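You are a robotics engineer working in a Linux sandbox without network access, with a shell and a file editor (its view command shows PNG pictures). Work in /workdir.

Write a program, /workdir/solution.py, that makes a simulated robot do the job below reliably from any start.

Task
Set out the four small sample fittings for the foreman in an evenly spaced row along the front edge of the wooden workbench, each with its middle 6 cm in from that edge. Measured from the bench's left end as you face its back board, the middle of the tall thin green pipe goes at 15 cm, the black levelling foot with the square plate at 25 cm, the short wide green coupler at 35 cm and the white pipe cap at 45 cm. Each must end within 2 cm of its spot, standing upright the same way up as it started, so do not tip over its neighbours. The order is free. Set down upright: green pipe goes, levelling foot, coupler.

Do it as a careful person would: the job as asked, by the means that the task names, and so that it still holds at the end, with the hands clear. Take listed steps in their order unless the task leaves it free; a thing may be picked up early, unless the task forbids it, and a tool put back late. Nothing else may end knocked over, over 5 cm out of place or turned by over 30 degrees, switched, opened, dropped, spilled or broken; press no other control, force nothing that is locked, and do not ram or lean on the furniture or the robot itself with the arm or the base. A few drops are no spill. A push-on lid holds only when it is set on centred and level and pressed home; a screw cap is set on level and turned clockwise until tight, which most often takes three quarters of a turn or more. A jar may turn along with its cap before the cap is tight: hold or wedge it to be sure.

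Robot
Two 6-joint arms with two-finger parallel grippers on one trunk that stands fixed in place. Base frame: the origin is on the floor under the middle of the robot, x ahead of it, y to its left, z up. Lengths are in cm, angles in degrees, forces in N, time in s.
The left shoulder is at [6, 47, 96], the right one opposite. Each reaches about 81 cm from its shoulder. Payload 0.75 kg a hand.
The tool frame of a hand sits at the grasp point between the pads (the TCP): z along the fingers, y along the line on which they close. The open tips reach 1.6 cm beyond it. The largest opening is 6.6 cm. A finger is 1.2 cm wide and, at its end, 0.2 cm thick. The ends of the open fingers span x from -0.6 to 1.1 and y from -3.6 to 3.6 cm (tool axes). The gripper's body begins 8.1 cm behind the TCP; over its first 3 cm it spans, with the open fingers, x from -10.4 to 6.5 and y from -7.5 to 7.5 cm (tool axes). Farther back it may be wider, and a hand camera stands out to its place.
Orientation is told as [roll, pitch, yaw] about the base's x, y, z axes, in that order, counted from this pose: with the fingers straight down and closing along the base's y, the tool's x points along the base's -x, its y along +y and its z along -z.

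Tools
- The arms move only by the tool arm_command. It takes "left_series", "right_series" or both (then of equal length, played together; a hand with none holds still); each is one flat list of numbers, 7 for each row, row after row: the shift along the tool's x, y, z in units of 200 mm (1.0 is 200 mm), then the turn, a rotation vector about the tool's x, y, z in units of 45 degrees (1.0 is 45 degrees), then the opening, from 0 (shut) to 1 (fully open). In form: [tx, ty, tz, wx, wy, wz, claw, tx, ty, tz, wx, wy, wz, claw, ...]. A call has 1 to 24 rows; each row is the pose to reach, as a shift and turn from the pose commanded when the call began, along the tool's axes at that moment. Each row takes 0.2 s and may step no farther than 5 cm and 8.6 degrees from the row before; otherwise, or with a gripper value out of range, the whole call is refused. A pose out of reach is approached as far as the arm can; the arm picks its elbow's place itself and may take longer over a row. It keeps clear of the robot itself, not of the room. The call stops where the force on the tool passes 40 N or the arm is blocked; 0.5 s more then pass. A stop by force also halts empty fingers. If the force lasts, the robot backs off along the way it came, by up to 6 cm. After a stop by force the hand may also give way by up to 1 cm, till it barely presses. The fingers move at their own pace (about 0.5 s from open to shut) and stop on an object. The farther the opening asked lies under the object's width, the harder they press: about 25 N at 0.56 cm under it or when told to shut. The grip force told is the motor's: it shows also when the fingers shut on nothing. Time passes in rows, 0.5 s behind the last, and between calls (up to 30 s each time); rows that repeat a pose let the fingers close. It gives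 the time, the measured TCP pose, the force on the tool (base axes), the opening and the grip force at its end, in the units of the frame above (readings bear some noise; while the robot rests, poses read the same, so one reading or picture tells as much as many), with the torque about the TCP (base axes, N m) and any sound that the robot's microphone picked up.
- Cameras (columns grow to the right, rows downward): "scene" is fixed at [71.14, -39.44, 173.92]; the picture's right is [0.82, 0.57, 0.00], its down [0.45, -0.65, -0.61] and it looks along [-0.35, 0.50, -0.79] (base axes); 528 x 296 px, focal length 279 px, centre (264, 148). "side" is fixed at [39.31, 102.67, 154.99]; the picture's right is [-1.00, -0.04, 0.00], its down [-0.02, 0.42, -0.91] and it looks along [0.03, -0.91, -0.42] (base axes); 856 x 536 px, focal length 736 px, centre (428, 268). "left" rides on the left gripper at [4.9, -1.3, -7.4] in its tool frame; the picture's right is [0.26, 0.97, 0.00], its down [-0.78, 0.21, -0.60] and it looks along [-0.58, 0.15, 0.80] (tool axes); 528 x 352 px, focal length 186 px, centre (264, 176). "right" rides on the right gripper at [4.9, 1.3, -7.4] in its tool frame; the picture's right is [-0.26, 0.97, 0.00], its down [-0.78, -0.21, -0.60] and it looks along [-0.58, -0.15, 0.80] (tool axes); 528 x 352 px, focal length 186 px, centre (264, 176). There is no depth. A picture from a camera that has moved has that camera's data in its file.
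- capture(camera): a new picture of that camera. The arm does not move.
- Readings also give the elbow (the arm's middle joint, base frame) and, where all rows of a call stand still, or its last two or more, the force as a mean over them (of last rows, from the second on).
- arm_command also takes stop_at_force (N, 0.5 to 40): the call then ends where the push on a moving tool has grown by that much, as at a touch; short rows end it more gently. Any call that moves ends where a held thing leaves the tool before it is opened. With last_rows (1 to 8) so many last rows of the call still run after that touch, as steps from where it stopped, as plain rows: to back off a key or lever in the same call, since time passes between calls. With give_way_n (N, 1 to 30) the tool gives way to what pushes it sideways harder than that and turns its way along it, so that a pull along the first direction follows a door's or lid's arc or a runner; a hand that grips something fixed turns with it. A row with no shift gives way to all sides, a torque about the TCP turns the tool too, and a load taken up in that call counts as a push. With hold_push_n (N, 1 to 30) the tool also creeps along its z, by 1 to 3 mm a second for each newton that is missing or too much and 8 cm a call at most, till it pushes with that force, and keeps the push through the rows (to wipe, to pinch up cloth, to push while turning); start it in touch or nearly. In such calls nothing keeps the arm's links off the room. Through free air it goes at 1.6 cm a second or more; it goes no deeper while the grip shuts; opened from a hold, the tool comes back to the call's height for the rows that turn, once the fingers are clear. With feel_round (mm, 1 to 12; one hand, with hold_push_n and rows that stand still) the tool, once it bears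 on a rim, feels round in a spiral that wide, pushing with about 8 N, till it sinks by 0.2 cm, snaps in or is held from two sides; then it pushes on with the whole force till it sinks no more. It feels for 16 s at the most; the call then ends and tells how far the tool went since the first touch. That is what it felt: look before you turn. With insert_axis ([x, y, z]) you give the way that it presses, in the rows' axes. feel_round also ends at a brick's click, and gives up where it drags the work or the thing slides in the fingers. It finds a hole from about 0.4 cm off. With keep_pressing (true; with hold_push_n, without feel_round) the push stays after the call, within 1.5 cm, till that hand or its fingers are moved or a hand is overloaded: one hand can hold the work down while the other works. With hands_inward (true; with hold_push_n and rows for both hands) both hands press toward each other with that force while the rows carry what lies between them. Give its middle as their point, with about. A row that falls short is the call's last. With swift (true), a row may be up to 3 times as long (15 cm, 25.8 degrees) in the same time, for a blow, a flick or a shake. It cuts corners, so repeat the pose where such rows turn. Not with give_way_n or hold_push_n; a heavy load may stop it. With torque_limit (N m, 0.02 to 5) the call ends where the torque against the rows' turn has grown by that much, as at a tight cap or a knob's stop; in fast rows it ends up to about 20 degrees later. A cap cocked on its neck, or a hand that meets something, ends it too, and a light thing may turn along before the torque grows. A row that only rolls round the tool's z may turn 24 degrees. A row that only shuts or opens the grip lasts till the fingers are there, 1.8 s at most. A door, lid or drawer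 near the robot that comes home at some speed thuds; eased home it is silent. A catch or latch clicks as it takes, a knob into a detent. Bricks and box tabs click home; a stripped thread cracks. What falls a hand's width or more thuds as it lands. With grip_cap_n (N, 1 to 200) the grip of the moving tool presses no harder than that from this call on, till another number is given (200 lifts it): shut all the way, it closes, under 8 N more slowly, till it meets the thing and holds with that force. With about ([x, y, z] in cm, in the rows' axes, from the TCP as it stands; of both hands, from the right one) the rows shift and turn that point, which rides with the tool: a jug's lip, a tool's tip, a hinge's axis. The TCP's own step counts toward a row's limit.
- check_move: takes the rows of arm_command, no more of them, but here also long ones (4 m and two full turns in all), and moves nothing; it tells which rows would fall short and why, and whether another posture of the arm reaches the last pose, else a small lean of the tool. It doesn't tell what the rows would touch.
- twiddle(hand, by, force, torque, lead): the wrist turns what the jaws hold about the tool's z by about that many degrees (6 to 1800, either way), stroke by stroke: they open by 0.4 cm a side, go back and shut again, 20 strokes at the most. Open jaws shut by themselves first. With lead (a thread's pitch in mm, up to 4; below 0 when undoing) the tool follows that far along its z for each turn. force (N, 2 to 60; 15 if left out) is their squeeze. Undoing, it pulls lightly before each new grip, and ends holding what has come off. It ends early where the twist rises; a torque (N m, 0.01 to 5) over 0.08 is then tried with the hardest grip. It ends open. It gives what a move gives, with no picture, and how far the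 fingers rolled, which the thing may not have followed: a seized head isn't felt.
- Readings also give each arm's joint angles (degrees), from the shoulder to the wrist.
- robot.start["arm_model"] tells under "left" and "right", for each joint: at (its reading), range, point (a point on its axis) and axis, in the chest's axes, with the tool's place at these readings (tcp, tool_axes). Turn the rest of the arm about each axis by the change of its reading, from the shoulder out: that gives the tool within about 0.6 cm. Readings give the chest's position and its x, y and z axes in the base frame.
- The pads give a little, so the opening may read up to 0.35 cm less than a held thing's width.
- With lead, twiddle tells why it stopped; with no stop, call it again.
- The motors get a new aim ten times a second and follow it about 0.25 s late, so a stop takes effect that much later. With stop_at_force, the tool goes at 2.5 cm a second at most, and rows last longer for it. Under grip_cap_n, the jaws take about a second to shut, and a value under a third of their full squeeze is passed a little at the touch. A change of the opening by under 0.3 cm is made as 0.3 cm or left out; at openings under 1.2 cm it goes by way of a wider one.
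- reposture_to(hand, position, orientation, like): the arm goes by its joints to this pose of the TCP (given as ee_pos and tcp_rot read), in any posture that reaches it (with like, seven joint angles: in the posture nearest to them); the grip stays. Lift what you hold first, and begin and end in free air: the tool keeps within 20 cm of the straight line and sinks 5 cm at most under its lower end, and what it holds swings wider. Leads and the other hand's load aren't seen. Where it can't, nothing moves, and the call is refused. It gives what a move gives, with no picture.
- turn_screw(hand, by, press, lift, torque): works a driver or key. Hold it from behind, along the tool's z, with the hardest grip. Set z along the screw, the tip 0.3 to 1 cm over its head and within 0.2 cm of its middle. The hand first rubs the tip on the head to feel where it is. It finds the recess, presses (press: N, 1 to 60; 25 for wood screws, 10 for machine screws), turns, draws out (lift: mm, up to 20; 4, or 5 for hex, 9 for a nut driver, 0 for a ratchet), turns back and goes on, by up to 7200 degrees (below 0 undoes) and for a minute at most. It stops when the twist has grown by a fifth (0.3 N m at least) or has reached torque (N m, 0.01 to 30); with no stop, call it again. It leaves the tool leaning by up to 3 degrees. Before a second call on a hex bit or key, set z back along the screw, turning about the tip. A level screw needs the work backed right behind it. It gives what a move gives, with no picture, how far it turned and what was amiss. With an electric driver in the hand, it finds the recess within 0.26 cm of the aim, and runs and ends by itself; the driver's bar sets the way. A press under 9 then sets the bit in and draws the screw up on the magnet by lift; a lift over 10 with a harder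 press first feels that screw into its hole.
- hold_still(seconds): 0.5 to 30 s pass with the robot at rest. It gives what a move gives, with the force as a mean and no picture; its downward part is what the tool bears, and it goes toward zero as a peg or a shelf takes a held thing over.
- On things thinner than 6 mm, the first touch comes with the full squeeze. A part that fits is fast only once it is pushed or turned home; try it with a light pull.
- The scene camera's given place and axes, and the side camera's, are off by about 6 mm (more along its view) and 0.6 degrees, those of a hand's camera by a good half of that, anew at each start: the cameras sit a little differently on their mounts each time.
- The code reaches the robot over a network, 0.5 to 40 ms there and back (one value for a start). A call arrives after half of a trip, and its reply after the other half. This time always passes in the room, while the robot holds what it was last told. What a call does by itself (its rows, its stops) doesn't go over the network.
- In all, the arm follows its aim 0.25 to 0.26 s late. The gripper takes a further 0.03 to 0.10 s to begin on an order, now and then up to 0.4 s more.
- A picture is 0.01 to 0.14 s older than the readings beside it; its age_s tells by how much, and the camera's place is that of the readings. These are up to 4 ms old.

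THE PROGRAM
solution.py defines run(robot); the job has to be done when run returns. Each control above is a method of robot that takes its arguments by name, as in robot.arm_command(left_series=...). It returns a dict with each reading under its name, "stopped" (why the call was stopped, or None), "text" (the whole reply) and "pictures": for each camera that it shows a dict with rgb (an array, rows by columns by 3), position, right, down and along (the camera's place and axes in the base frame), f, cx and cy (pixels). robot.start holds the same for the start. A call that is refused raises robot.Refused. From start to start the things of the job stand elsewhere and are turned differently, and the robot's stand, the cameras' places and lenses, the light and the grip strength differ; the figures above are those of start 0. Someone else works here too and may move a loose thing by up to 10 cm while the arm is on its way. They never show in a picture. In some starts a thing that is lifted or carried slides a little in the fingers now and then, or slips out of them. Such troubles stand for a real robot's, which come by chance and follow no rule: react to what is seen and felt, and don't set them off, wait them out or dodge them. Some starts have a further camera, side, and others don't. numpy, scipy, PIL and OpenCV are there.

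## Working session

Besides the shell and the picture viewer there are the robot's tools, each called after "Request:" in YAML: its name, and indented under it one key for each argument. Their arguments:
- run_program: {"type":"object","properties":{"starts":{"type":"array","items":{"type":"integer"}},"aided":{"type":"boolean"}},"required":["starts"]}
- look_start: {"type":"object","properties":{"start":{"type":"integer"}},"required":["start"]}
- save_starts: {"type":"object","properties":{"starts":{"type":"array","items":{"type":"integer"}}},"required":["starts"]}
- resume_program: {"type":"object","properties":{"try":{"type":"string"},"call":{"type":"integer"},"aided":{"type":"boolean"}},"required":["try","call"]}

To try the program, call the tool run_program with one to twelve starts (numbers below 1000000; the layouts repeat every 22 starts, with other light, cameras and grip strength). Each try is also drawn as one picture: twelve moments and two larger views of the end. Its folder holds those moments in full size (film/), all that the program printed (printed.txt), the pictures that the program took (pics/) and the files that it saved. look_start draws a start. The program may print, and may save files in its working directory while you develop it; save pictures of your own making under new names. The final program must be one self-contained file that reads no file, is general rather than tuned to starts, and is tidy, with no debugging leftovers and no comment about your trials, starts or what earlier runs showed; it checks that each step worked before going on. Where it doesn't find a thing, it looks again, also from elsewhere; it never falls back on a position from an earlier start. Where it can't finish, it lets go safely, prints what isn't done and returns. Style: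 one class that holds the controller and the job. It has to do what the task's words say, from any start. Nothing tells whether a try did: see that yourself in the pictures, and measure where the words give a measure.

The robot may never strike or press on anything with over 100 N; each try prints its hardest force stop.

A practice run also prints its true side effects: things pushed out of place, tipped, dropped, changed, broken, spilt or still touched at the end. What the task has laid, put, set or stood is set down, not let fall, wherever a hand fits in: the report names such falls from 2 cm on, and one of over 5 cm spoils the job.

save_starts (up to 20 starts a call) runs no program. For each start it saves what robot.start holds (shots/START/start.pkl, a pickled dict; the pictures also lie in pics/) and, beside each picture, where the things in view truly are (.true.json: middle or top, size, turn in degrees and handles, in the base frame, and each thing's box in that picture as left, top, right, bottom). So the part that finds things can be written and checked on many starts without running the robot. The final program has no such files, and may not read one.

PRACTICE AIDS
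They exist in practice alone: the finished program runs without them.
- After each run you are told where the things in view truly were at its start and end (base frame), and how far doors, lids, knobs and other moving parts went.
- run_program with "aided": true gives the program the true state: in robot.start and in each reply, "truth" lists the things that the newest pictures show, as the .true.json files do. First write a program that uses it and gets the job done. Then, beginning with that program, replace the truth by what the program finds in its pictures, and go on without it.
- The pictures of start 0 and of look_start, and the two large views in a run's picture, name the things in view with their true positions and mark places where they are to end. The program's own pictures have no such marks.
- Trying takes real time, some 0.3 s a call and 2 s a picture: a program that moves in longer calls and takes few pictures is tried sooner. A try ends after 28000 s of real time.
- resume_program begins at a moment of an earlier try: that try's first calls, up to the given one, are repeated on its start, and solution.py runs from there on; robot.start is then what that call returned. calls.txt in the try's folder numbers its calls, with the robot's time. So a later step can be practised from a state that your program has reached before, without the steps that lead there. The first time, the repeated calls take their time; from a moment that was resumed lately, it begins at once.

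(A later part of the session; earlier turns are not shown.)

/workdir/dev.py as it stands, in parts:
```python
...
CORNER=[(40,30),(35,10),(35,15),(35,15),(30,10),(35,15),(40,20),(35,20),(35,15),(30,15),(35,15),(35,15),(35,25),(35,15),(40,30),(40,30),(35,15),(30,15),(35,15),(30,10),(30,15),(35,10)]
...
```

Request:
run_program:
  starts: [903882,9583,496994,813817,133952,789993,121766,465605,809114,303071,341066,278807]

```text
start 903882: the program ran to its end; ended at 258 s after 199 calls; force stops 0; side effects: none; picture: runs/021_start903882/film.png
truly, at the start (base frame, cm): pipe stub middle [60.2, 16.8, 94.5], turned 39.0 degrees; levelling foot middle [55.4, -9.1, 93.7], turned 88.0 degrees; pipe coupler middle [46.9, -23.3, 92.1], turned 87.0 degrees; pipe cap middle [45.0, -15.7, 91.8], turned 4.0 degrees; drill driver chuck middle [66.9, -34.0, 111.7], turned to -0.0 degrees (shut 0.0, open 360.0); moisture meter power button middle [67.2, -11.3, 93.5], slid to -0.0 (shut 0.0, open 0.4); moisture meter middle [69.6, -10.9, 91.5], turned -80.0 degrees; laser distance meter clear button middle [66.2, 1.4, 93.3], slid to -0.0 (shut 0.0, open 0.4); drill driver trigger middle [72.4, -32.0, 106.6], slid to -0.0 (shut 0.0, open 0.8); drill driver battery latch middle [69.1, -33.1, 93.8], turned to 0.0 degrees (shut 0.0, open 50.0)
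truly, at the end (base frame, cm): pipe stub middle [41.4, 9.5, 94.5], turned 19.0 degrees; levelling foot middle [41.1, 0.2, 93.7], turned 103.0 degrees; pipe coupler middle [41.1, -10.1, 92.1], turned 168.0 degrees; pipe cap middle [41.4, -20.2, 91.8], turned 19.0 degrees
truly, parts that move: drill driver chuck turns from 0 (shut) to 360 (open) degrees: -0 at the start, -0 to -0 on the way, -0 at the end; moisture meter power button slides from 0 (shut) to 4 (open) mm: -0 at the start, -0 to -0 on the way, -0 at the end; laser distance meter clear button slides from 0 (shut) to 4 (open) mm: -0 at the start, -0 to -0 on the way, -0 at the end; drill driver trigger slides from 0 (shut) to 8 (open) mm: -0 at the start, -0 to -0 on the way, -0 at the end; drill driver battery latch turns from 0 (shut) to 50 (open) degrees: 0 at the start, 0 to 0 on the way, 0 at the end; laser distance meter measure button slides from 0 (shut) to 4 (open) mm: -0 at the start, -0 to -0 on the way, -0 at the end; laser level switch turns from 0 (shut) to 50 (open) degrees: -0 at the start, -0 to -0 on the way, -0 at the end; drill driver direction switch slides from 0 (shut) to 12 (open) mm: 0 at the start, 0 to 0 on the way, 0 at the end
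Done: the green pipe is 0.6 cm from its spot.
Done: the levelling foot is 0.2 cm from its spot.
Done: the green coupler is 0.1 cm from its spot.
Done: the pipe cap is 0.4 cm from its spot.

start 9583: the program ran to its end; ended at 247 s after 194 calls; force stops 0; side effects: none; picture: runs/021_start9583/film.png
truly, at the start (base frame, cm): pipe stub middle [56.4, 10.5, 94.5], turned -93.0 degrees; levelling foot middle [58.1, -8.2, 93.7], turned 72.0 degrees; pipe coupler middle [54.1, -38.0, 92.1], turned 157.0 degrees; pipe cap middle [48.2, -23.4, 91.8], turned 171.0 degrees; moisture meter power button middle [67.2, -21.3, 93.5], slid to -0.0 (shut 0.0, open 0.4); drill driver chuck middle [66.9, -44.0, 111.7], turned to -0.0 degrees (shut 0.0, open 360.0); moisture meter middle [69.6, -20.9, 91.5], turned -80.0 degrees; laser distance meter clear button middle [66.2, -8.6, 93.3], slid to -0.0 (shut 0.0, open 0.4); laser distance meter measure button middle [69.2, -8.9, 93.3], slid to -0.0 (shut 0.0, open 0.4); drill driver trigger middle [72.4, -42.0, 106.6], slid to -0.0 (shut 0.0, open 0.8); drill driver battery latch middle [69.1, -43.1, 93.8], turned to 0.0 degrees (shut 0.0, open 50.0); laser distance meter middle [70.0, -9.0, 91.4], turned -96.0 degrees; drill driver direction switch middle [74.5, -41.8, 108.5], slid to 0.0 (shut 0.0, open 1.2)
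truly, at the end (base frame, cm): pipe stub middle [41.3, -0.4, 94.5], turned -112.0 degrees; levelling foot middle [41.2, -9.9, 93.7], turned 82.0 degrees; pipe coupler middle [41.1, -19.8, 92.1], turned -151.0 degrees; pipe cap middle [41.3, -29.7, 91.8], turned 168.0 degrees
truly, parts that move: moisture meter power button slides from 0 (shut) to 4 (open) mm: -0 at the start, -0 to -0 on the way, -0 at the end; drill driver chuck turns from 0 (shut) to 360 (open) degrees: -0 at the start, -0 to -0 on the way, -0 at the end; laser distance meter clear button slides from 0 (shut) to 4 (open) mm: -0 at the start, -0 to -0 on the way, -0 at the end; laser distance meter measure button slides from 0 (shut) to 4 (open) mm: -0 at the start, -0 to -0 on the way, -0 at the end; drill driver trigger slides from 0 (shut) to 8 (open) mm: -0 at the start, -0 to -0 on the way, -0 at the end; drill driver battery latch turns from 0 (shut) to 50 (open) degrees: 0 at the start, 0 to 0 on the way, 0 at the end; drill driver direction switch slides from 0 (shut) to 12 (open) mm: 0 at the start, 0 to 0 on the way, 0 at the end; laser level switch turns from 0 (shut) to 50 (open) degrees: -0 at the start, -0 to -0 on the way, -0 at the end
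Done: the green pipe is 0.4 cm from its spot.
Done: the levelling foot is 0.2 cm from its spot.
Done: the green coupler is 0.2 cm from its spot.
Done: the pipe cap is 0.4 cm from its spot.

start 496994: the program ran to its end; ended at 261 s after 200 calls; force stops 0; side effects: none; picture: runs/021_start496994/film.png
truly, at the start (base frame, cm): pipe stub middle [61.7, 14.3, 94.5], turned -100.0 degrees; framing bench top top [83.0, -90.0, 90.0], turned -90.0 degrees; levelling foot middle [48.8, 0.4, 93.7], turned 103.0 degrees; pipe coupler middle [51.9, -26.1, 92.1], turned -165.0 degrees; pipe cap middle [55.1, -7.9, 91.8], turned -18.0 degrees
truly, at the end (base frame, cm): pipe stub middle [46.3, 14.8, 94.5], turned -107.0 degrees; framing bench top top [83.0, -90.0, 90.0], turned -90.0 degrees; levelling foot middle [46.2, 5.0, 93.7], turned 104.0 degrees; pipe coupler middle [46.1, -4.9, 92.1], turned -151.0 degrees; pipe cap middle [46.2, -14.8, 91.8], turned -52.0 degrees
truly, parts that move: laser distance meter clear button slides from 0 (shut) to 4 (open) mm: -0 at the start, -0 to -0 on the way, -0 at the end; laser distance meter measure button slides from 0 (shut) to 4 (open) mm: -0 at the start, -0 to -0 on the way, -0 at the end; moisture meter power button slides from 0 (shut) to 4 (open) mm: -0 at the start, -0 to -0 on the way, -0 at the end; drill driver chuck turns from 0 (shut) to 360 (open) degrees: -0 at the start, -0 to -0 on the way, -0 at the end; drill driver trigger slides from 0 (shut) to 8 (open) mm: -0 at the start, -0 to -0 on the way, -0 at the end; drill driver battery latch turns from 0 (shut) to 50 (open) degrees: 0 at the start, 0 to 0 on the way, 0 at the end; spare battery latch turns from 0 (shut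) to 50 (open) degrees: -0 at the start, -0 to -0 on the way, -0 at the end; drill driver direction switch slides from 0 (shut) to 12 (open) mm: 0 at the start, 0 to 0 on the way, 0 at the end
Done: the green pipe is 0.4 cm from its spot.
Done: the levelling foot is 0.2 cm from its spot.
Done: the green coupler is 0.1 cm from its spot.
Done: the pipe cap is 0.2 cm from its spot.

start 813817: the program ran to its end; ended at 256 s after 200 calls; force stops 0; side effects: none; picture: runs/021_start813817/film.png
truly, at the start (base frame, cm): pipe stub middle [50.7, 8.4, 94.5], turned 97.0 degrees; levelling foot middle [50.1, -3.1, 93.7], turned -68.0 degrees; pipe coupler middle [52.4, -26.3, 92.1], turned -137.0 degrees; pipe cap middle [56.6, -13.7, 91.8], turned 118.0 degrees; drill driver chuck middle [71.9, -29.0, 111.7], turned to -0.0 degrees (shut 0.0, open 360.0)
truly, at the end (base frame, cm): pipe stub middle [46.4, 14.7, 94.5], turned 99.0 degrees; levelling foot middle [46.2, 5.4, 93.7], turned -61.0 degrees; pipe coupler middle [46.0, -4.9, 92.1], turned -105.0 degrees; pipe cap middle [46.1, -14.8, 91.8], turned 125.0 degrees
truly, parts that move: drill driver chuck turns from 0 (shut) to 360 (open) degrees: -0 at the start, -0 to -0 on the way, -0 at the end; laser distance meter clear button slides from 0 (shut) to 4 (open) mm: -0 at the start, -0 to -0 on the way, -0 at the end; laser distance meter measure button slides from 0 (shut) to 4 (open) mm: -0 at the start, -0 to -0 on the way, -0 at the end; moisture meter power button slides from 0 (shut) to 4 (open) mm: -0 at the start, -0 to -0 on the way, -0 at the end; drill driver trigger slides from 0 (shut) to 8 (open) mm: -0 at the start, -0 to -0 on the way, -0 at the end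; drill driver battery latch turns from 0 (shut) to 50 (open) degrees: 0 at the start, 0 to 0 on the way, 0 at the end; drill driver direction switch slides from 0 (shut) to 12 (open) mm: 0 at the start, 0 to 0 on the way, 0 at the end; left screw slides from 0 (shut) to 31 (open) mm: 0 at the start, 0 to 0 on the way, 0 at the end
Done: the green pipe is 0.6 cm from its spot.
Done: the levelling foot is 0.3 cm from its spot.
Done: the green coupler is 0.1 cm from its spot.
Done: the pipe cap is 0.2 cm from its spot.

start 133952: the program ran to its end; ended at 253 s after 195 calls; force stops 0; side effects: none; picture: runs/021_start133952/film.png
truly, at the start (base frame, cm): pipe stub middle [56.7, 8.7, 94.5], turned 122.0 degrees; levelling foot middle [57.4, -8.1, 93.7], turned 138.0 degrees; pipe coupler middle [60.1, -34.3, 92.1], turned 116.0 degrees; pipe cap middle [55.0, -23.5, 91.8], turned 27.0 degrees; moisture meter power button middle [67.2, -21.3, 93.5], slid to -0.0 (shut 0.0, open 0.4); laser distance meter clear button middle [66.2, -8.6, 93.3], slid to -0.0 (shut 0.0, open 0.4); drill driver chuck middle [66.9, -44.0, 111.7], turned to -0.0 degrees (shut 0.0, open 360.0)
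truly, at the end (base frame, cm): pipe stub middle [41.3, -0.1, 94.5], turned 104.0 degrees; levelling foot middle [41.0, -9.8, 93.7], turned 149.0 degrees; pipe coupler middle [41.0, -19.8, 92.1], turned 166.0 degrees; pipe cap middle [41.3, -29.6, 91.8], turned 29.0 degrees
truly, parts that move: moisture meter power button slides from 0 (shut) to 4 (open) mm: -0 at the start, -0 to -0 on the way, -0 at the end; laser distance meter clear button slides from 0 (shut) to 4 (open) mm: -0 at the start, -0 to -0 on the way, -0 at the end; drill driver chuck turns from 0 (shut) to 360 (open) degrees: -0 at the start, -0 to -0 on the way, -0 at the end; left screw slides from 0 (shut) to 31 (open) mm: 0 at the start, 0 to 0 on the way, 0 at the end; laser distance meter measure button slides from 0 (shut) to 4 (open) mm: -0 at the start, -0 to -0 on the way, -0 at the end; laser level switch turns from 0 (shut) to 50 (open) degrees: -0 at the start, -0 to -0 on the way, -0 at the end; drill driver trigger slides from 0 (shut) to 8 (open) mm: -0 at the start, -0 to -0 on the way, -0 at the end; drill driver direction switch slides from 0 (shut) to 12 (open) mm: 0 at the start, 0 to 0 on the way, 0 at the end
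Done: the green pipe is 0.4 cm from its spot.
Done: the levelling foot is 0.1 cm from its spot.
Done: the green coupler is 0.1 cm from its spot.
Done: the pipe cap is 0.4 cm from its spot.

start 789993: the program ran to its end; ended at 243 s after 191 calls; force stops 0; side effects: none; picture: runs/021_start789993/film.png
truly, at the start (base frame, cm): pipe stub middle [39.5, 5.8, 94.5], turned 60.0 degrees; levelling foot middle [39.0, -17.1, 93.7], turned -179.0 degrees; pipe coupler middle [35.9, -33.0, 92.1], turned 8.0 degrees; pipe cap middle [53.1, -28.2, 91.8], turned -99.0 degrees; drill driver chuck middle [61.9, -44.0, 111.7], turned to -0.0 degrees (shut 0.0, open 360.0); drill driver trigger middle [67.4, -42.0, 106.6], slid to -0.0 (shut 0.0, open 0.8); moisture meter power button middle [62.2, -21.3, 93.5], slid to -0.0 (shut 0.0, open 0.4); drill driver direction switch middle [69.4, -41.9, 108.5], slid to 0.0 (shut 0.0, open 1.2); drill driver middle [70.8, -40.7, 104.9], turned 110.0 degrees; drill driver battery latch middle [64.1, -43.1, 93.8], turned to 0.0 degrees (shut 0.0, open 50.0); moisture meter middle [64.6, -20.9, 91.5], turned -80.0 degrees
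truly, at the end (base frame, cm): pipe stub middle [36.0, -0.7, 94.5], turned 54.0 degrees; levelling foot middle [36.3, -9.9, 93.7], turned -171.0 degrees; pipe coupler middle [36.2, -19.7, 92.1], turned 24.0 degrees; pipe cap middle [36.2, -29.9, 91.8], turned -91.0 degrees
truly, parts that move: drill driver chuck turns from 0 (shut) to 360 (open) degrees: -0 at the start, -0 to -0 on the way, -0 at the end; drill driver trigger slides from 0 (shut) to 8 (open) mm: -0 at the start, -0 to -0 on the way, -0 at the end; moisture meter power button slides from 0 (shut) to 4 (open) mm: -0 at the start, -0 to -0 on the way, -0 at the end; drill driver direction switch slides from 0 (shut) to 12 (open) mm: 0 at the start, 0 to 0 on the way, 0 at the end; drill driver battery latch turns from 0 (shut) to 50 (open) degrees: 0 at the start, 0 to 0 on the way, 0 at the end; laser distance meter clear button slides from 0 (shut) to 4 (open) mm: -0 at the start, -0 to -0 on the way, -0 at the end; laser distance meter measure button slides from 0 (shut) to 4 (open) mm: -0 at the start, -0 to -0 on the way, -0 at the end; laser level switch turns from 0 (shut) to 50 (open) degrees: -0 at the start, -0 to -0 on the way, -0 at the end
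Done: the green pipe is 0.6 cm from its spot.
Done: the levelling foot is 0.4 cm from its spot.
Done: the green coupler is 0.4 cm from its spot.
Done: the pipe cap is 0.2 cm from its spot.

start 121766: the program ran to its end; ended at 247 s after 192 calls; force stops 0; side effects: none; picture: runs/021_start121766/film.png
truly, at the start (base frame, cm): pipe stub middle [60.1, 11.3, 94.5], turned 36.0 degrees; framing bench top top [78.0, -105.0, 90.0], turned -90.0 degrees; levelling foot middle [49.8, -11.4, 93.7], turned -47.0 degrees; pipe coupler middle [44.6, -38.6, 92.1], turned -162.0 degrees; pipe cap middle [52.2, -23.6, 91.8], turned 107.0 degrees; drill driver chuck middle [66.9, -44.0, 111.7], turned to -0.0 degrees (shut 0.0, open 360.0); drill driver trigger middle [72.4, -42.0, 106.6], slid to -0.0 (shut 0.0, open 0.8); drill driver battery latch middle [69.1, -43.1, 93.8], turned to 0.0 degrees (shut 0.0, open 50.0); drill driver direction switch middle [74.4, -41.9, 108.5], slid to 0.0 (shut 0.0, open 1.2); drill driver middle [75.8, -40.7, 104.9], turned 110.0 degrees; moisture meter middle [69.6, -20.9, 91.5], turned -80.0 degrees; battery pack middle [75.0, -41.0, 92.6], turned 110.0 degrees; laser distance meter clear button middle [66.2, -8.6, 93.3], slid to -0.0 (shut 0.0, open 0.4); laser distance meter measure button middle [69.2, -8.9, 93.3], slid to -0.0 (shut 0.0, open 0.4)
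truly, at the end (base frame, cm): pipe stub middle [41.3, 0.0, 94.5], turned 14.0 degrees; framing bench top top [78.0, -105.0, 90.0], turned -90.0 degrees; levelling foot middle [41.4, -9.7, 93.7], turned -39.0 degrees; pipe coupler middle [41.2, -19.6, 92.1], turned -133.0 degrees; pipe cap middle [41.2, -29.7, 91.8], turned 107.0 degrees
truly, parts that move: drill driver chuck turns from 0 (shut) to 360 (open) degrees: -0 at the start, -0 to -0 on the way, -0 at the end; drill driver trigger slides from 0 (shut) to 8 (open) mm: -0 at the start, -0 to -0 on the way, -0 at the end; drill driver battery latch turns from 0 (shut) to 50 (open) degrees: 0 at the start, 0 to 0 on the way, 0 at the end; drill driver direction switch slides from 0 (shut) to 12 (open) mm: 0 at the start, 0 to 0 on the way, 0 at the end; laser distance meter clear button slides from 0 (shut) to 4 (open) mm: -0 at the start, -0 to -0 on the way, -0 at the end; laser distance meter measure button slides from 0 (shut) to 4 (open) mm: -0 at the start, -0 to -0 on the way, -0 at the end; laser level switch turns from 0 (shut) to 50 (open) degrees: -0 at the start, -0 to -0 on the way, -0 at the end; moisture meter power button slides from 0 (shut) to 4 (open) mm: -0 at the start, -0 to -0 on the way, -0 at the end
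Done: the green pipe is 0.4 cm from its spot.
Done: the levelling foot is 0.4 cm from its spot.
Done: the green coupler is 0.3 cm from its spot.
Done: the pipe cap is 0.3 cm from its spot.

start 465605: the program ran to its end; ended at 238 s after 188 calls; force stops 0; side effects: none; picture: runs/021_start465605/film.png
truly, at the start (base frame, cm): pipe stub middle [37.3, -15.3, 94.5], turned -54.0 degrees; levelling foot middle [44.0, -22.5, 93.7], turned 141.0 degrees; pipe coupler middle [44.7, -43.8, 92.1], turned -25.0 degrees; pipe cap middle [41.1, -32.1, 91.8], turned -20.0 degrees; drill driver chuck middle [61.9, -49.0, 111.7], turned to -0.0 degrees (shut 0.0, open 360.0)
truly, at the end (base frame, cm): pipe stub middle [36.2, -4.9, 94.5], turned -25.0 degrees; levelling foot middle [36.1, -14.5, 93.7], turned 155.0 degrees; pipe coupler middle [36.1, -24.8, 92.1], turned 30.0 degrees; pipe cap middle [36.1, -35.0, 91.8], turned -22.0 degrees
truly, parts that move: drill driver chuck turns from 0 (shut) to 360 (open) degrees: -0 at the start, -0 to -0 on the way, -0 at the end; laser distance meter clear button slides from 0 (shut) to 4 (open) mm: -0 at the start, -0 to -0 on the way, -0 at the end; laser distance meter measure button slides from 0 (shut) to 4 (open) mm: -0 at the start, -0 to -0 on the way, -0 at the end; laser level switch turns from 0 (shut) to 50 (open) degrees: -0 at the start, -0 to -0 on the way, -0 at the end; moisture meter power button slides from 0 (shut) to 4 (open) mm: -0 at the start, -0 to -0 on the way, -0 at the end; drill driver trigger slides from 0 (shut) to 8 (open) mm: -0 at the start, -0 to -0 on the way, -0 at the end; drill driver direction switch slides from 0 (shut) to 12 (open) mm: 0 at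 the start, 0 to 0 on the way, 0 at the end; drill driver battery latch turns from 0 (shut) to 50 (open) degrees: 0 at the start, 0 to 0 on the way, 0 at the end
Done: the green pipe is 0.3 cm from its spot.
Done: the levelling foot is 0.5 cm from its spot.
Done: the green coupler is 0.1 cm from its spot.
Done: the pipe cap is 0.2 cm from its spot.

start 809114: the program ran to its end; ended at 251 s after 193 calls; force stops 0; side effects: none; picture: runs/021_start809114/film.png
truly, at the start (base frame, cm): pipe stub middle [37.6, 8.8, 94.5], turned -24.0 degrees; levelling foot middle [47.5, -12.8, 93.7], turned 172.0 degrees; pipe coupler middle [46.7, -38.6, 92.1], turned -149.0 degrees; pipe cap middle [50.2, -23.3, 91.8], turned 129.0 degrees; drill driver chuck middle [61.9, -44.0, 111.7], turned to -0.0 degrees (shut 0.0, open 360.0); laser distance meter clear button middle [61.2, -8.6, 93.3], slid to -0.0 (shut 0.0, open 0.4); laser distance meter measure button middle [64.2, -8.9, 93.3], slid to -0.0 (shut 0.0, open 0.4); drill driver trigger middle [67.4, -42.0, 106.6], slid to -0.0 (shut 0.0, open 0.8); moisture meter power button middle [62.2, -21.3, 93.5], slid to -0.0 (shut 0.0, open 0.4); laser distance meter middle [65.0, -9.0, 91.4], turned -96.0 degrees; drill driver direction switch middle [69.5, -41.8, 108.5], slid to 0.0 (shut 0.0, open 1.2); drill driver battery latch middle [64.1, -43.1, 93.8], turned to 0.0 degrees (shut 0.0, open 50.0); moisture meter middle [64.6, -20.9, 91.5], turned -80.0 degrees; drill driver middle [70.8, -40.7, 104.9], turned 110.0 degrees
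truly, at the end (base frame, cm): pipe stub middle [36.1, -0.5, 94.5], turned -29.0 degrees; levelling foot middle [36.1, -9.7, 93.7], turned -175.0 degrees; pipe coupler middle [35.9, -19.8, 92.1], turned -105.0 degrees; pipe cap middle [36.2, -29.5, 91.8], turned 129.0 degrees
truly, parts that move: drill driver chuck turns from 0 (shut) to 360 (open) degrees: -0 at the start, -0 to -0 on the way, -0 at the end; laser distance meter clear button slides from 0 (shut) to 4 (open) mm: -0 at the start, -0 to -0 on the way, -0 at the end; laser distance meter measure button slides from 0 (shut) to 4 (open) mm: -0 at the start, -0 to -0 on the way, -0 at the end; drill driver trigger slides from 0 (shut) to 8 (open) mm: -0 at the start, -0 to -0 on the way, -0 at the end; moisture meter power button slides from 0 (shut) to 4 (open) mm: -0 at the start, -0 to -0 on the way, -0 at the end; drill driver direction switch slides from 0 (shut) to 12 (open) mm: 0 at the start, 0 to 0 on the way, 0 at the end; drill driver battery latch turns from 0 (shut) to 50 (open) degrees: 0 at the start, 0 to 0 on the way, 0 at the end; laser level switch turns from 0 (shut) to 50 (open) degrees: -0 at the start, -0 to -0 on the way, -0 at the end
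Done: the green pipe is 0.6 cm from its spot.
Done: the levelling foot is 0.2 cm from its spot.
Done: the green coupler is 0.1 cm from its spot.
Done: the pipe cap is 0.4 cm from its spot.

start 303071: the program ran to its end; ended at 248 s after 193 calls; force stops 0; side effects: none; picture: runs/021_start303071/film.png
truly, at the start (base frame, cm): pipe stub middle [57.5, 7.9, 94.5], turned 35.0 degrees; levelling foot middle [47.4, -14.4, 93.7], turned -52.0 degrees; pipe coupler middle [59.1, -38.7, 92.1], turned -71.0 degrees; pipe cap middle [48.9, -25.8, 91.8], turned -134.0 degrees; drill driver chuck middle [66.9, -49.0, 111.7], turned to -0.0 degrees (shut 0.0, open 360.0); moisture meter power button middle [67.2, -26.3, 93.5], slid to -0.0 (shut 0.0, open 0.4)
truly, at the end (base frame, cm): pipe stub middle [41.3, -5.1, 94.5], turned 18.0 degrees; levelling foot middle [41.1, -14.7, 93.7], turned -47.0 degrees; pipe coupler middle [41.2, -24.6, 92.1], turned -26.0 degrees; pipe cap middle [41.3, -34.5, 91.8], turned -140.0 degrees
truly, parts that move: drill driver chuck turns from 0 (shut) to 360 (open) degrees: -0 at the start, -0 to -0 on the way, -0 at the end; moisture meter power button slides from 0 (shut) to 4 (open) mm: -0 at the start, -0 to -0 on the way, -0 at the end; laser distance meter clear button slides from 0 (shut) to 4 (open) mm: -0 at the start, -0 to -0 on the way, -0 at the end; laser distance meter measure button slides from 0 (shut) to 4 (open) mm: -0 at the start, -0 to -0 on the way, -0 at the end; laser level switch turns from 0 (shut) to 50 (open) degrees: -0 at the start, -0 to -0 on the way, -0 at the end; drill driver trigger slides from 0 (shut) to 8 (open) mm: -0 at the start, -0 to -0 on the way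, -0 at the end; drill driver direction switch slides from 0 (shut) to 12 (open) mm: 0 at the start, 0 to 0 on the way, 0 at the end; drill driver battery latch turns from 0 (shut) to 50 (open) degrees: 0 at the start, 0 to 0 on the way, 0 at the end
Done: the green pipe is 0.4 cm from its spot.
Done: the levelling foot is 0.2 cm from its spot.
Done: the green coupler is 0.3 cm from its spot.
Done: the pipe cap is 0.4 cm from its spot.

start 341066: the program ran to its end; ended at 259 s after 201 calls; force stops 0; side effects: none; picture: runs/021_start341066/film.png
truly, at the start (base frame, cm): pipe stub middle [63.4, 17.6, 94.5], turned -90.0 degrees; framing bench top top [83.0, -90.0, 90.0], turned -90.0 degrees; levelling foot middle [48.4, -2.9, 93.7], turned -127.0 degrees; pipe coupler middle [59.0, -19.0, 92.1], turned 10.0 degrees; pipe cap middle [48.1, -12.4, 91.8], turned 58.0 degrees
truly, at the end (base frame, cm): pipe stub middle [46.6, 14.6, 94.5], turned -101.0 degrees; framing bench top top [83.0, -90.0, 90.0], turned -90.0 degrees; levelling foot middle [46.2, 5.3, 93.7], turned -121.0 degrees; pipe coupler middle [46.1, -4.9, 92.1], turned 37.0 degrees; pipe cap middle [46.5, -14.5, 91.8], turned 56.0 degrees
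truly, parts that move: laser distance meter clear button slides from 0 (shut) to 4 (open) mm: -0 at the start, -0 to -0 on the way, -0 at the end; laser distance meter measure button slides from 0 (shut) to 4 (open) mm: -0 at the start, -0 to -0 on the way, -0 at the end; laser level switch turns from 0 (shut) to 50 (open) degrees: -0 at the start, -0 to -0 on the way, -0 at the end; moisture meter power button slides from 0 (shut) to 4 (open) mm: -0 at the start, -0 to -0 on the way, -0 at the end; drill driver chuck turns from 0 (shut) to 360 (open) degrees: -0 at the start, -0 to -0 on the way, -0 at the end; drill driver trigger slides from 0 (shut) to 8 (open) mm: -0 at the start, -0 to -0 on the way, -0 at the end; drill driver battery latch turns from 0 (shut) to 50 (open) degrees: 0 at the start, 0 to 0 on the way, 0 at the end; spare battery latch turns from 0 (shut) to 50 (open) degrees: -0 at the start, -0 to -0 on the way, -0 at the end
Done: the green pipe is 0.7 cm from its spot.
Done: the levelling foot is 0.3 cm from its spot.
Done: the green coupler is 0.1 cm from its spot.
Done: the pipe cap is 0.7 cm from its spot.

start 278807: the program ran to its end; ended at 244 s after 191 calls; force stops 0; side effects: none; picture: runs/021_start278807/film.png
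truly, at the start (base frame, cm): pipe stub middle [44.3, 3.9, 94.5], turned -151.0 degrees; levelling foot middle [45.6, -17.4, 93.7], turned 132.0 degrees; pipe coupler middle [61.2, -40.2, 92.1], turned -54.0 degrees; pipe cap middle [56.5, -23.9, 91.8], turned -19.0 degrees; moisture meter power button middle [67.2, -26.3, 93.5], slid to -0.0 (shut 0.0, open 0.4); laser distance meter clear button middle [66.2, -13.6, 93.3], slid to -0.0 (shut 0.0, open 0.4); drill driver chuck middle [66.9, -49.0, 111.7], turned to -0.0 degrees (shut 0.0, open 360.0); moisture meter middle [69.6, -25.9, 91.5], turned -80.0 degrees; laser distance meter measure button middle [69.2, -13.9, 93.3], slid to -0.0 (shut 0.0, open 0.4); laser distance meter middle [70.0, -14.0, 91.4], turned -96.0 degrees
truly, at the end (base frame, cm): pipe stub middle [41.3, -5.0, 94.5], turned -159.0 degrees; levelling foot middle [41.3, -14.7, 93.7], turned 138.0 degrees; pipe coupler middle [41.1, -24.8, 92.1], turned -13.0 degrees; pipe cap middle [41.1, -34.6, 91.8], turned -26.0 degrees
truly, parts that move: moisture meter power button slides from 0 (shut) to 4 (open) mm: -0 at the start, -0 to -0 on the way, -0 at the end; laser distance meter clear button slides from 0 (shut) to 4 (open) mm: -0 at the start, -0 to -0 on the way, -0 at the end; drill driver chuck turns from 0 (shut) to 360 (open) degrees: -0 at the start, -0 to -0 on the way, -0 at the end; laser distance meter measure button slides from 0 (shut) to 4 (open) mm: -0 at the start, -0 to -0 on the way, -0 at the end; laser level switch turns from 0 (shut) to 50 (open) degrees: -0 at the start, -0 to -0 on the way, -0 at the end; drill driver trigger slides from 0 (shut) to 8 (open) mm: -0 at the start, -0 to -0 on the way, -0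 at the end; drill driver direction switch slides from 0 (shut) to 12 (open) mm: 0 at the start, 0 to 0 on the way, 0 at the end; drill driver battery latch turns from 0 (shut) to 50 (open) degrees: 0 at the start, 0 to 0 on the way, 0 at the end
Done: the green pipe is 0.3 cm from its spot.
Done: the levelling foot is 0.3 cm from its spot.
Done: the green coupler is 0.1 cm from its spot.
Done: the pipe cap is 0.2 cm from its spot.
```

```bash
cd /workdir && cmp solution.py runs/021_start9583/solution.py && cmp solution.py v/solution_final_b.py && echo "final file is the tested file" && python3 - <<'E'
import numpy as np,glob,cv2
from dev import CORNER
E={903882:[(41.4,9.5),(41.1,.2),(41.1,-10.1),(41.4,-20.2)],
9583:[(41.3,-.4),(41.2,-9.9),(41.1,-19.8),(41.3,-29.7)],
496994:[(46.3,14.8),(46.2,5.0),(46.1,-4.9),(46.2,-14.8)],
813817:[(46.4,14.7),(46.2,5.4),(46.0,-4.9),(46.1,-14.8)],
133952:[(41.3,-.1),(41.0,-9.8),(41.0,-19.8),(41.3,-29.6)],
789993:[(36.0,-.7),(36.3,-9.9),(36.2,-19.7),(36.2,-29.9)],
121766:[(41.3,0),(41.4,-9.7),(41.2,-19.6),(41.2,-29.7)],
465605:[(36.2,-4.9),(36.1,-14.5),(36.1,-24.8),(36.1,-35.0)],
809114:[(36.1,-.5),(36.1,-9.7),(35.9,-19.8),(36.2,-29.5)],
303071:[(41.3,-5.1),(41.1,-14.7),(41.2,-24.6),(41.3,-34.5)],
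341066:[(46.6,14.6),(46.2,5.3),(46.1,-4.9),(46.5,-14.5)],
278807:[(41.3,-5.0),(41.3,-14.7),(41.1,-24.8),(41.1,-34.6)]}
ims=[];W=[]
for s,p in E.items():
    g=np.array(CORNER[s%22])+np.array([(6,-15),(6,-25),(6,-35),(6,-45)]); e=np.linalg.norm(np.array(p)-g,axis=1); W.append(e.max()); print(s,np.round(e,2))
    f=sorted(glob.glob(f'runs/021_start{s}/pics/*_side.png'))[-1]; ims.append(cv2.putText(cv2.resize(cv2.imread(f),(480,300),interpolation=cv2.INTER_AREA),str(s),(5,20),0,.6,(0,0,255),2))
print('worst',max(W)); cv2.imwrite('pics/ends_021.png',np.vstack([np.hstack(ims[i:i+4]) for i in (0,4,8)]))
E
grep -nE "open\(|pickle|truth|MODE|development" solution.py; grep -c "^class " solution.py; grep -n "#" solution.py | grep -v -- "-----"
```

```text
final file is the tested file
903882 [0.64 0.22 0.14 0.45]
9583 [0.5  0.22 0.22 0.42]
496994 [0.36 0.2  0.14 0.28]
813817 [0.5  0.45 0.1  0.22]
133952 [0.32 0.2  0.2  0.5 ]
789993 [0.7  0.32 0.36 0.22]
121766 [0.3  0.5  0.45 0.36]
465605 [0.22 0.51 0.22 0.1 ]
809114 [0.51 0.32 0.22 0.54]
303071 [0.32 0.32 0.45 0.58]
341066 [0.72 0.36 0.14 0.71]
278807 [0.3  0.42 0.22 0.41]
worst 0.7211102550927992
1
31:# Try by try, the lean of the fingers that is preferred for a fitting.
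34:# Round by round, for the left and the right hand: a place along the front edge, and headings to look in.
97:# along: place in the row; grip, waist: height and radius where the fingers take it;
98:# outline: (radius, height) rings to look for; drums: (radius, top) to keep clear of.
119:# Standard deviations (x, y, z, turns about x, y, z) by which a fit may move a thing.
460:# Degrees by which each joint trails its aim: a constant part, and a part for each cm of reach.
963:        # The pads centre the fitting between them and square it to their faces.
```

View /workdir/pics/ends_021.png

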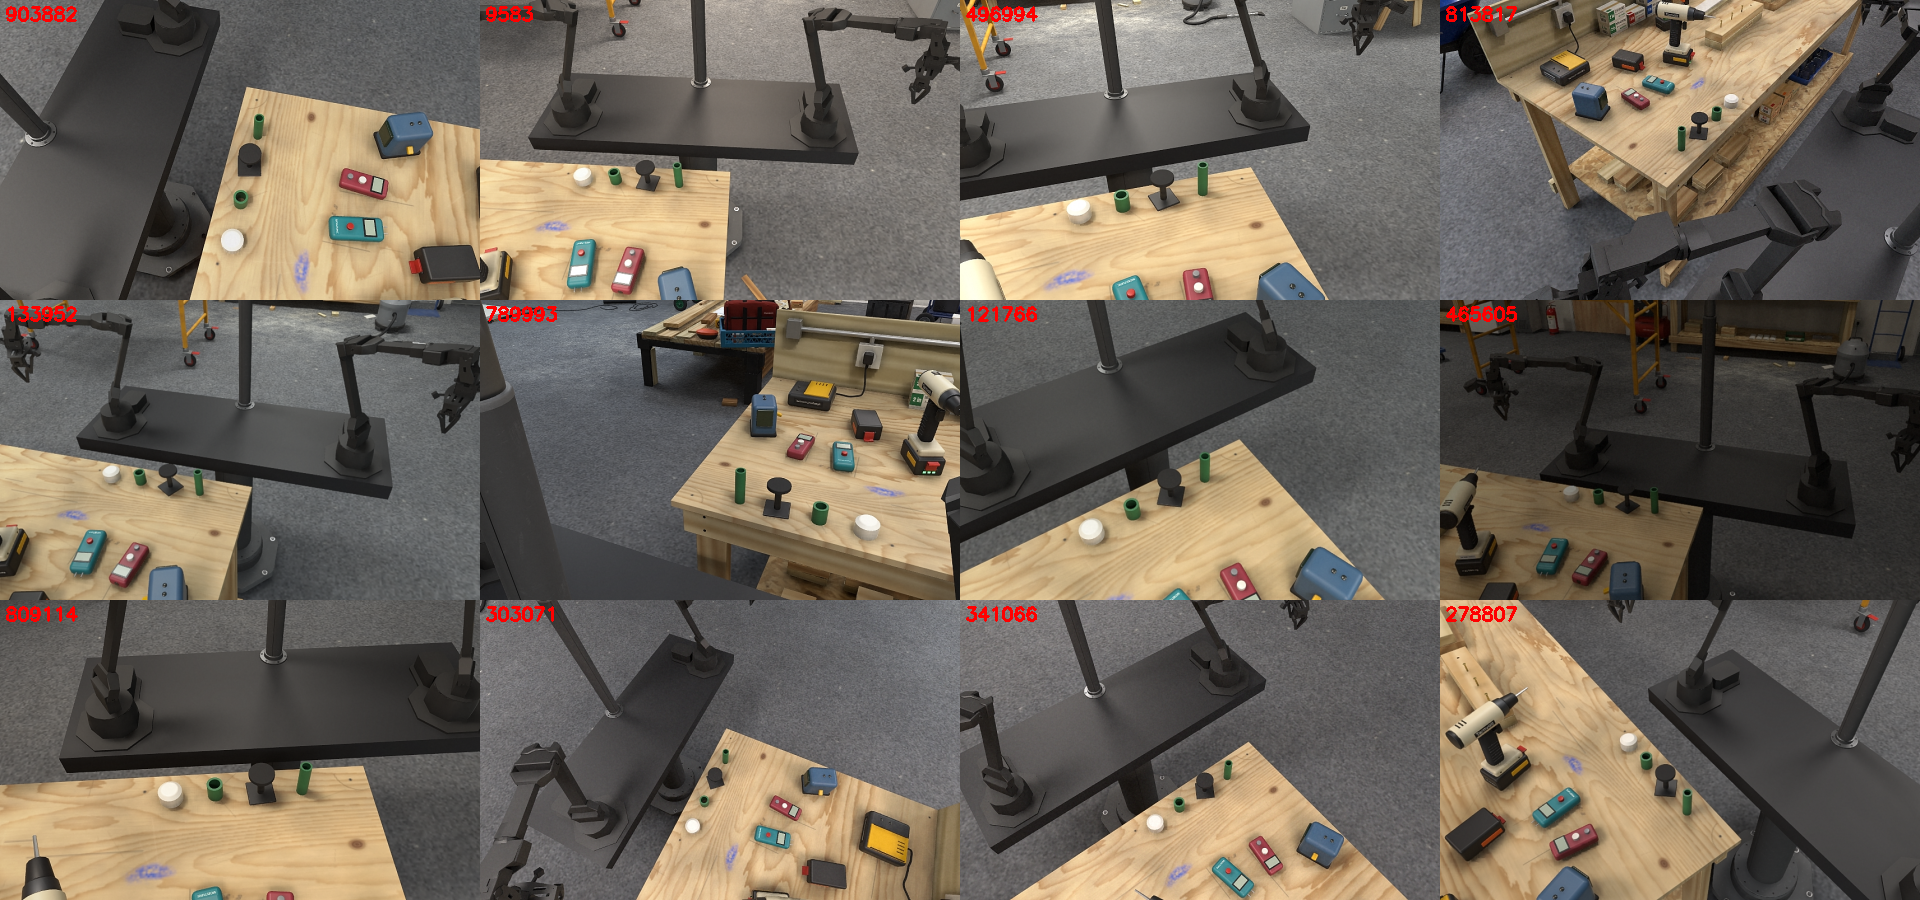

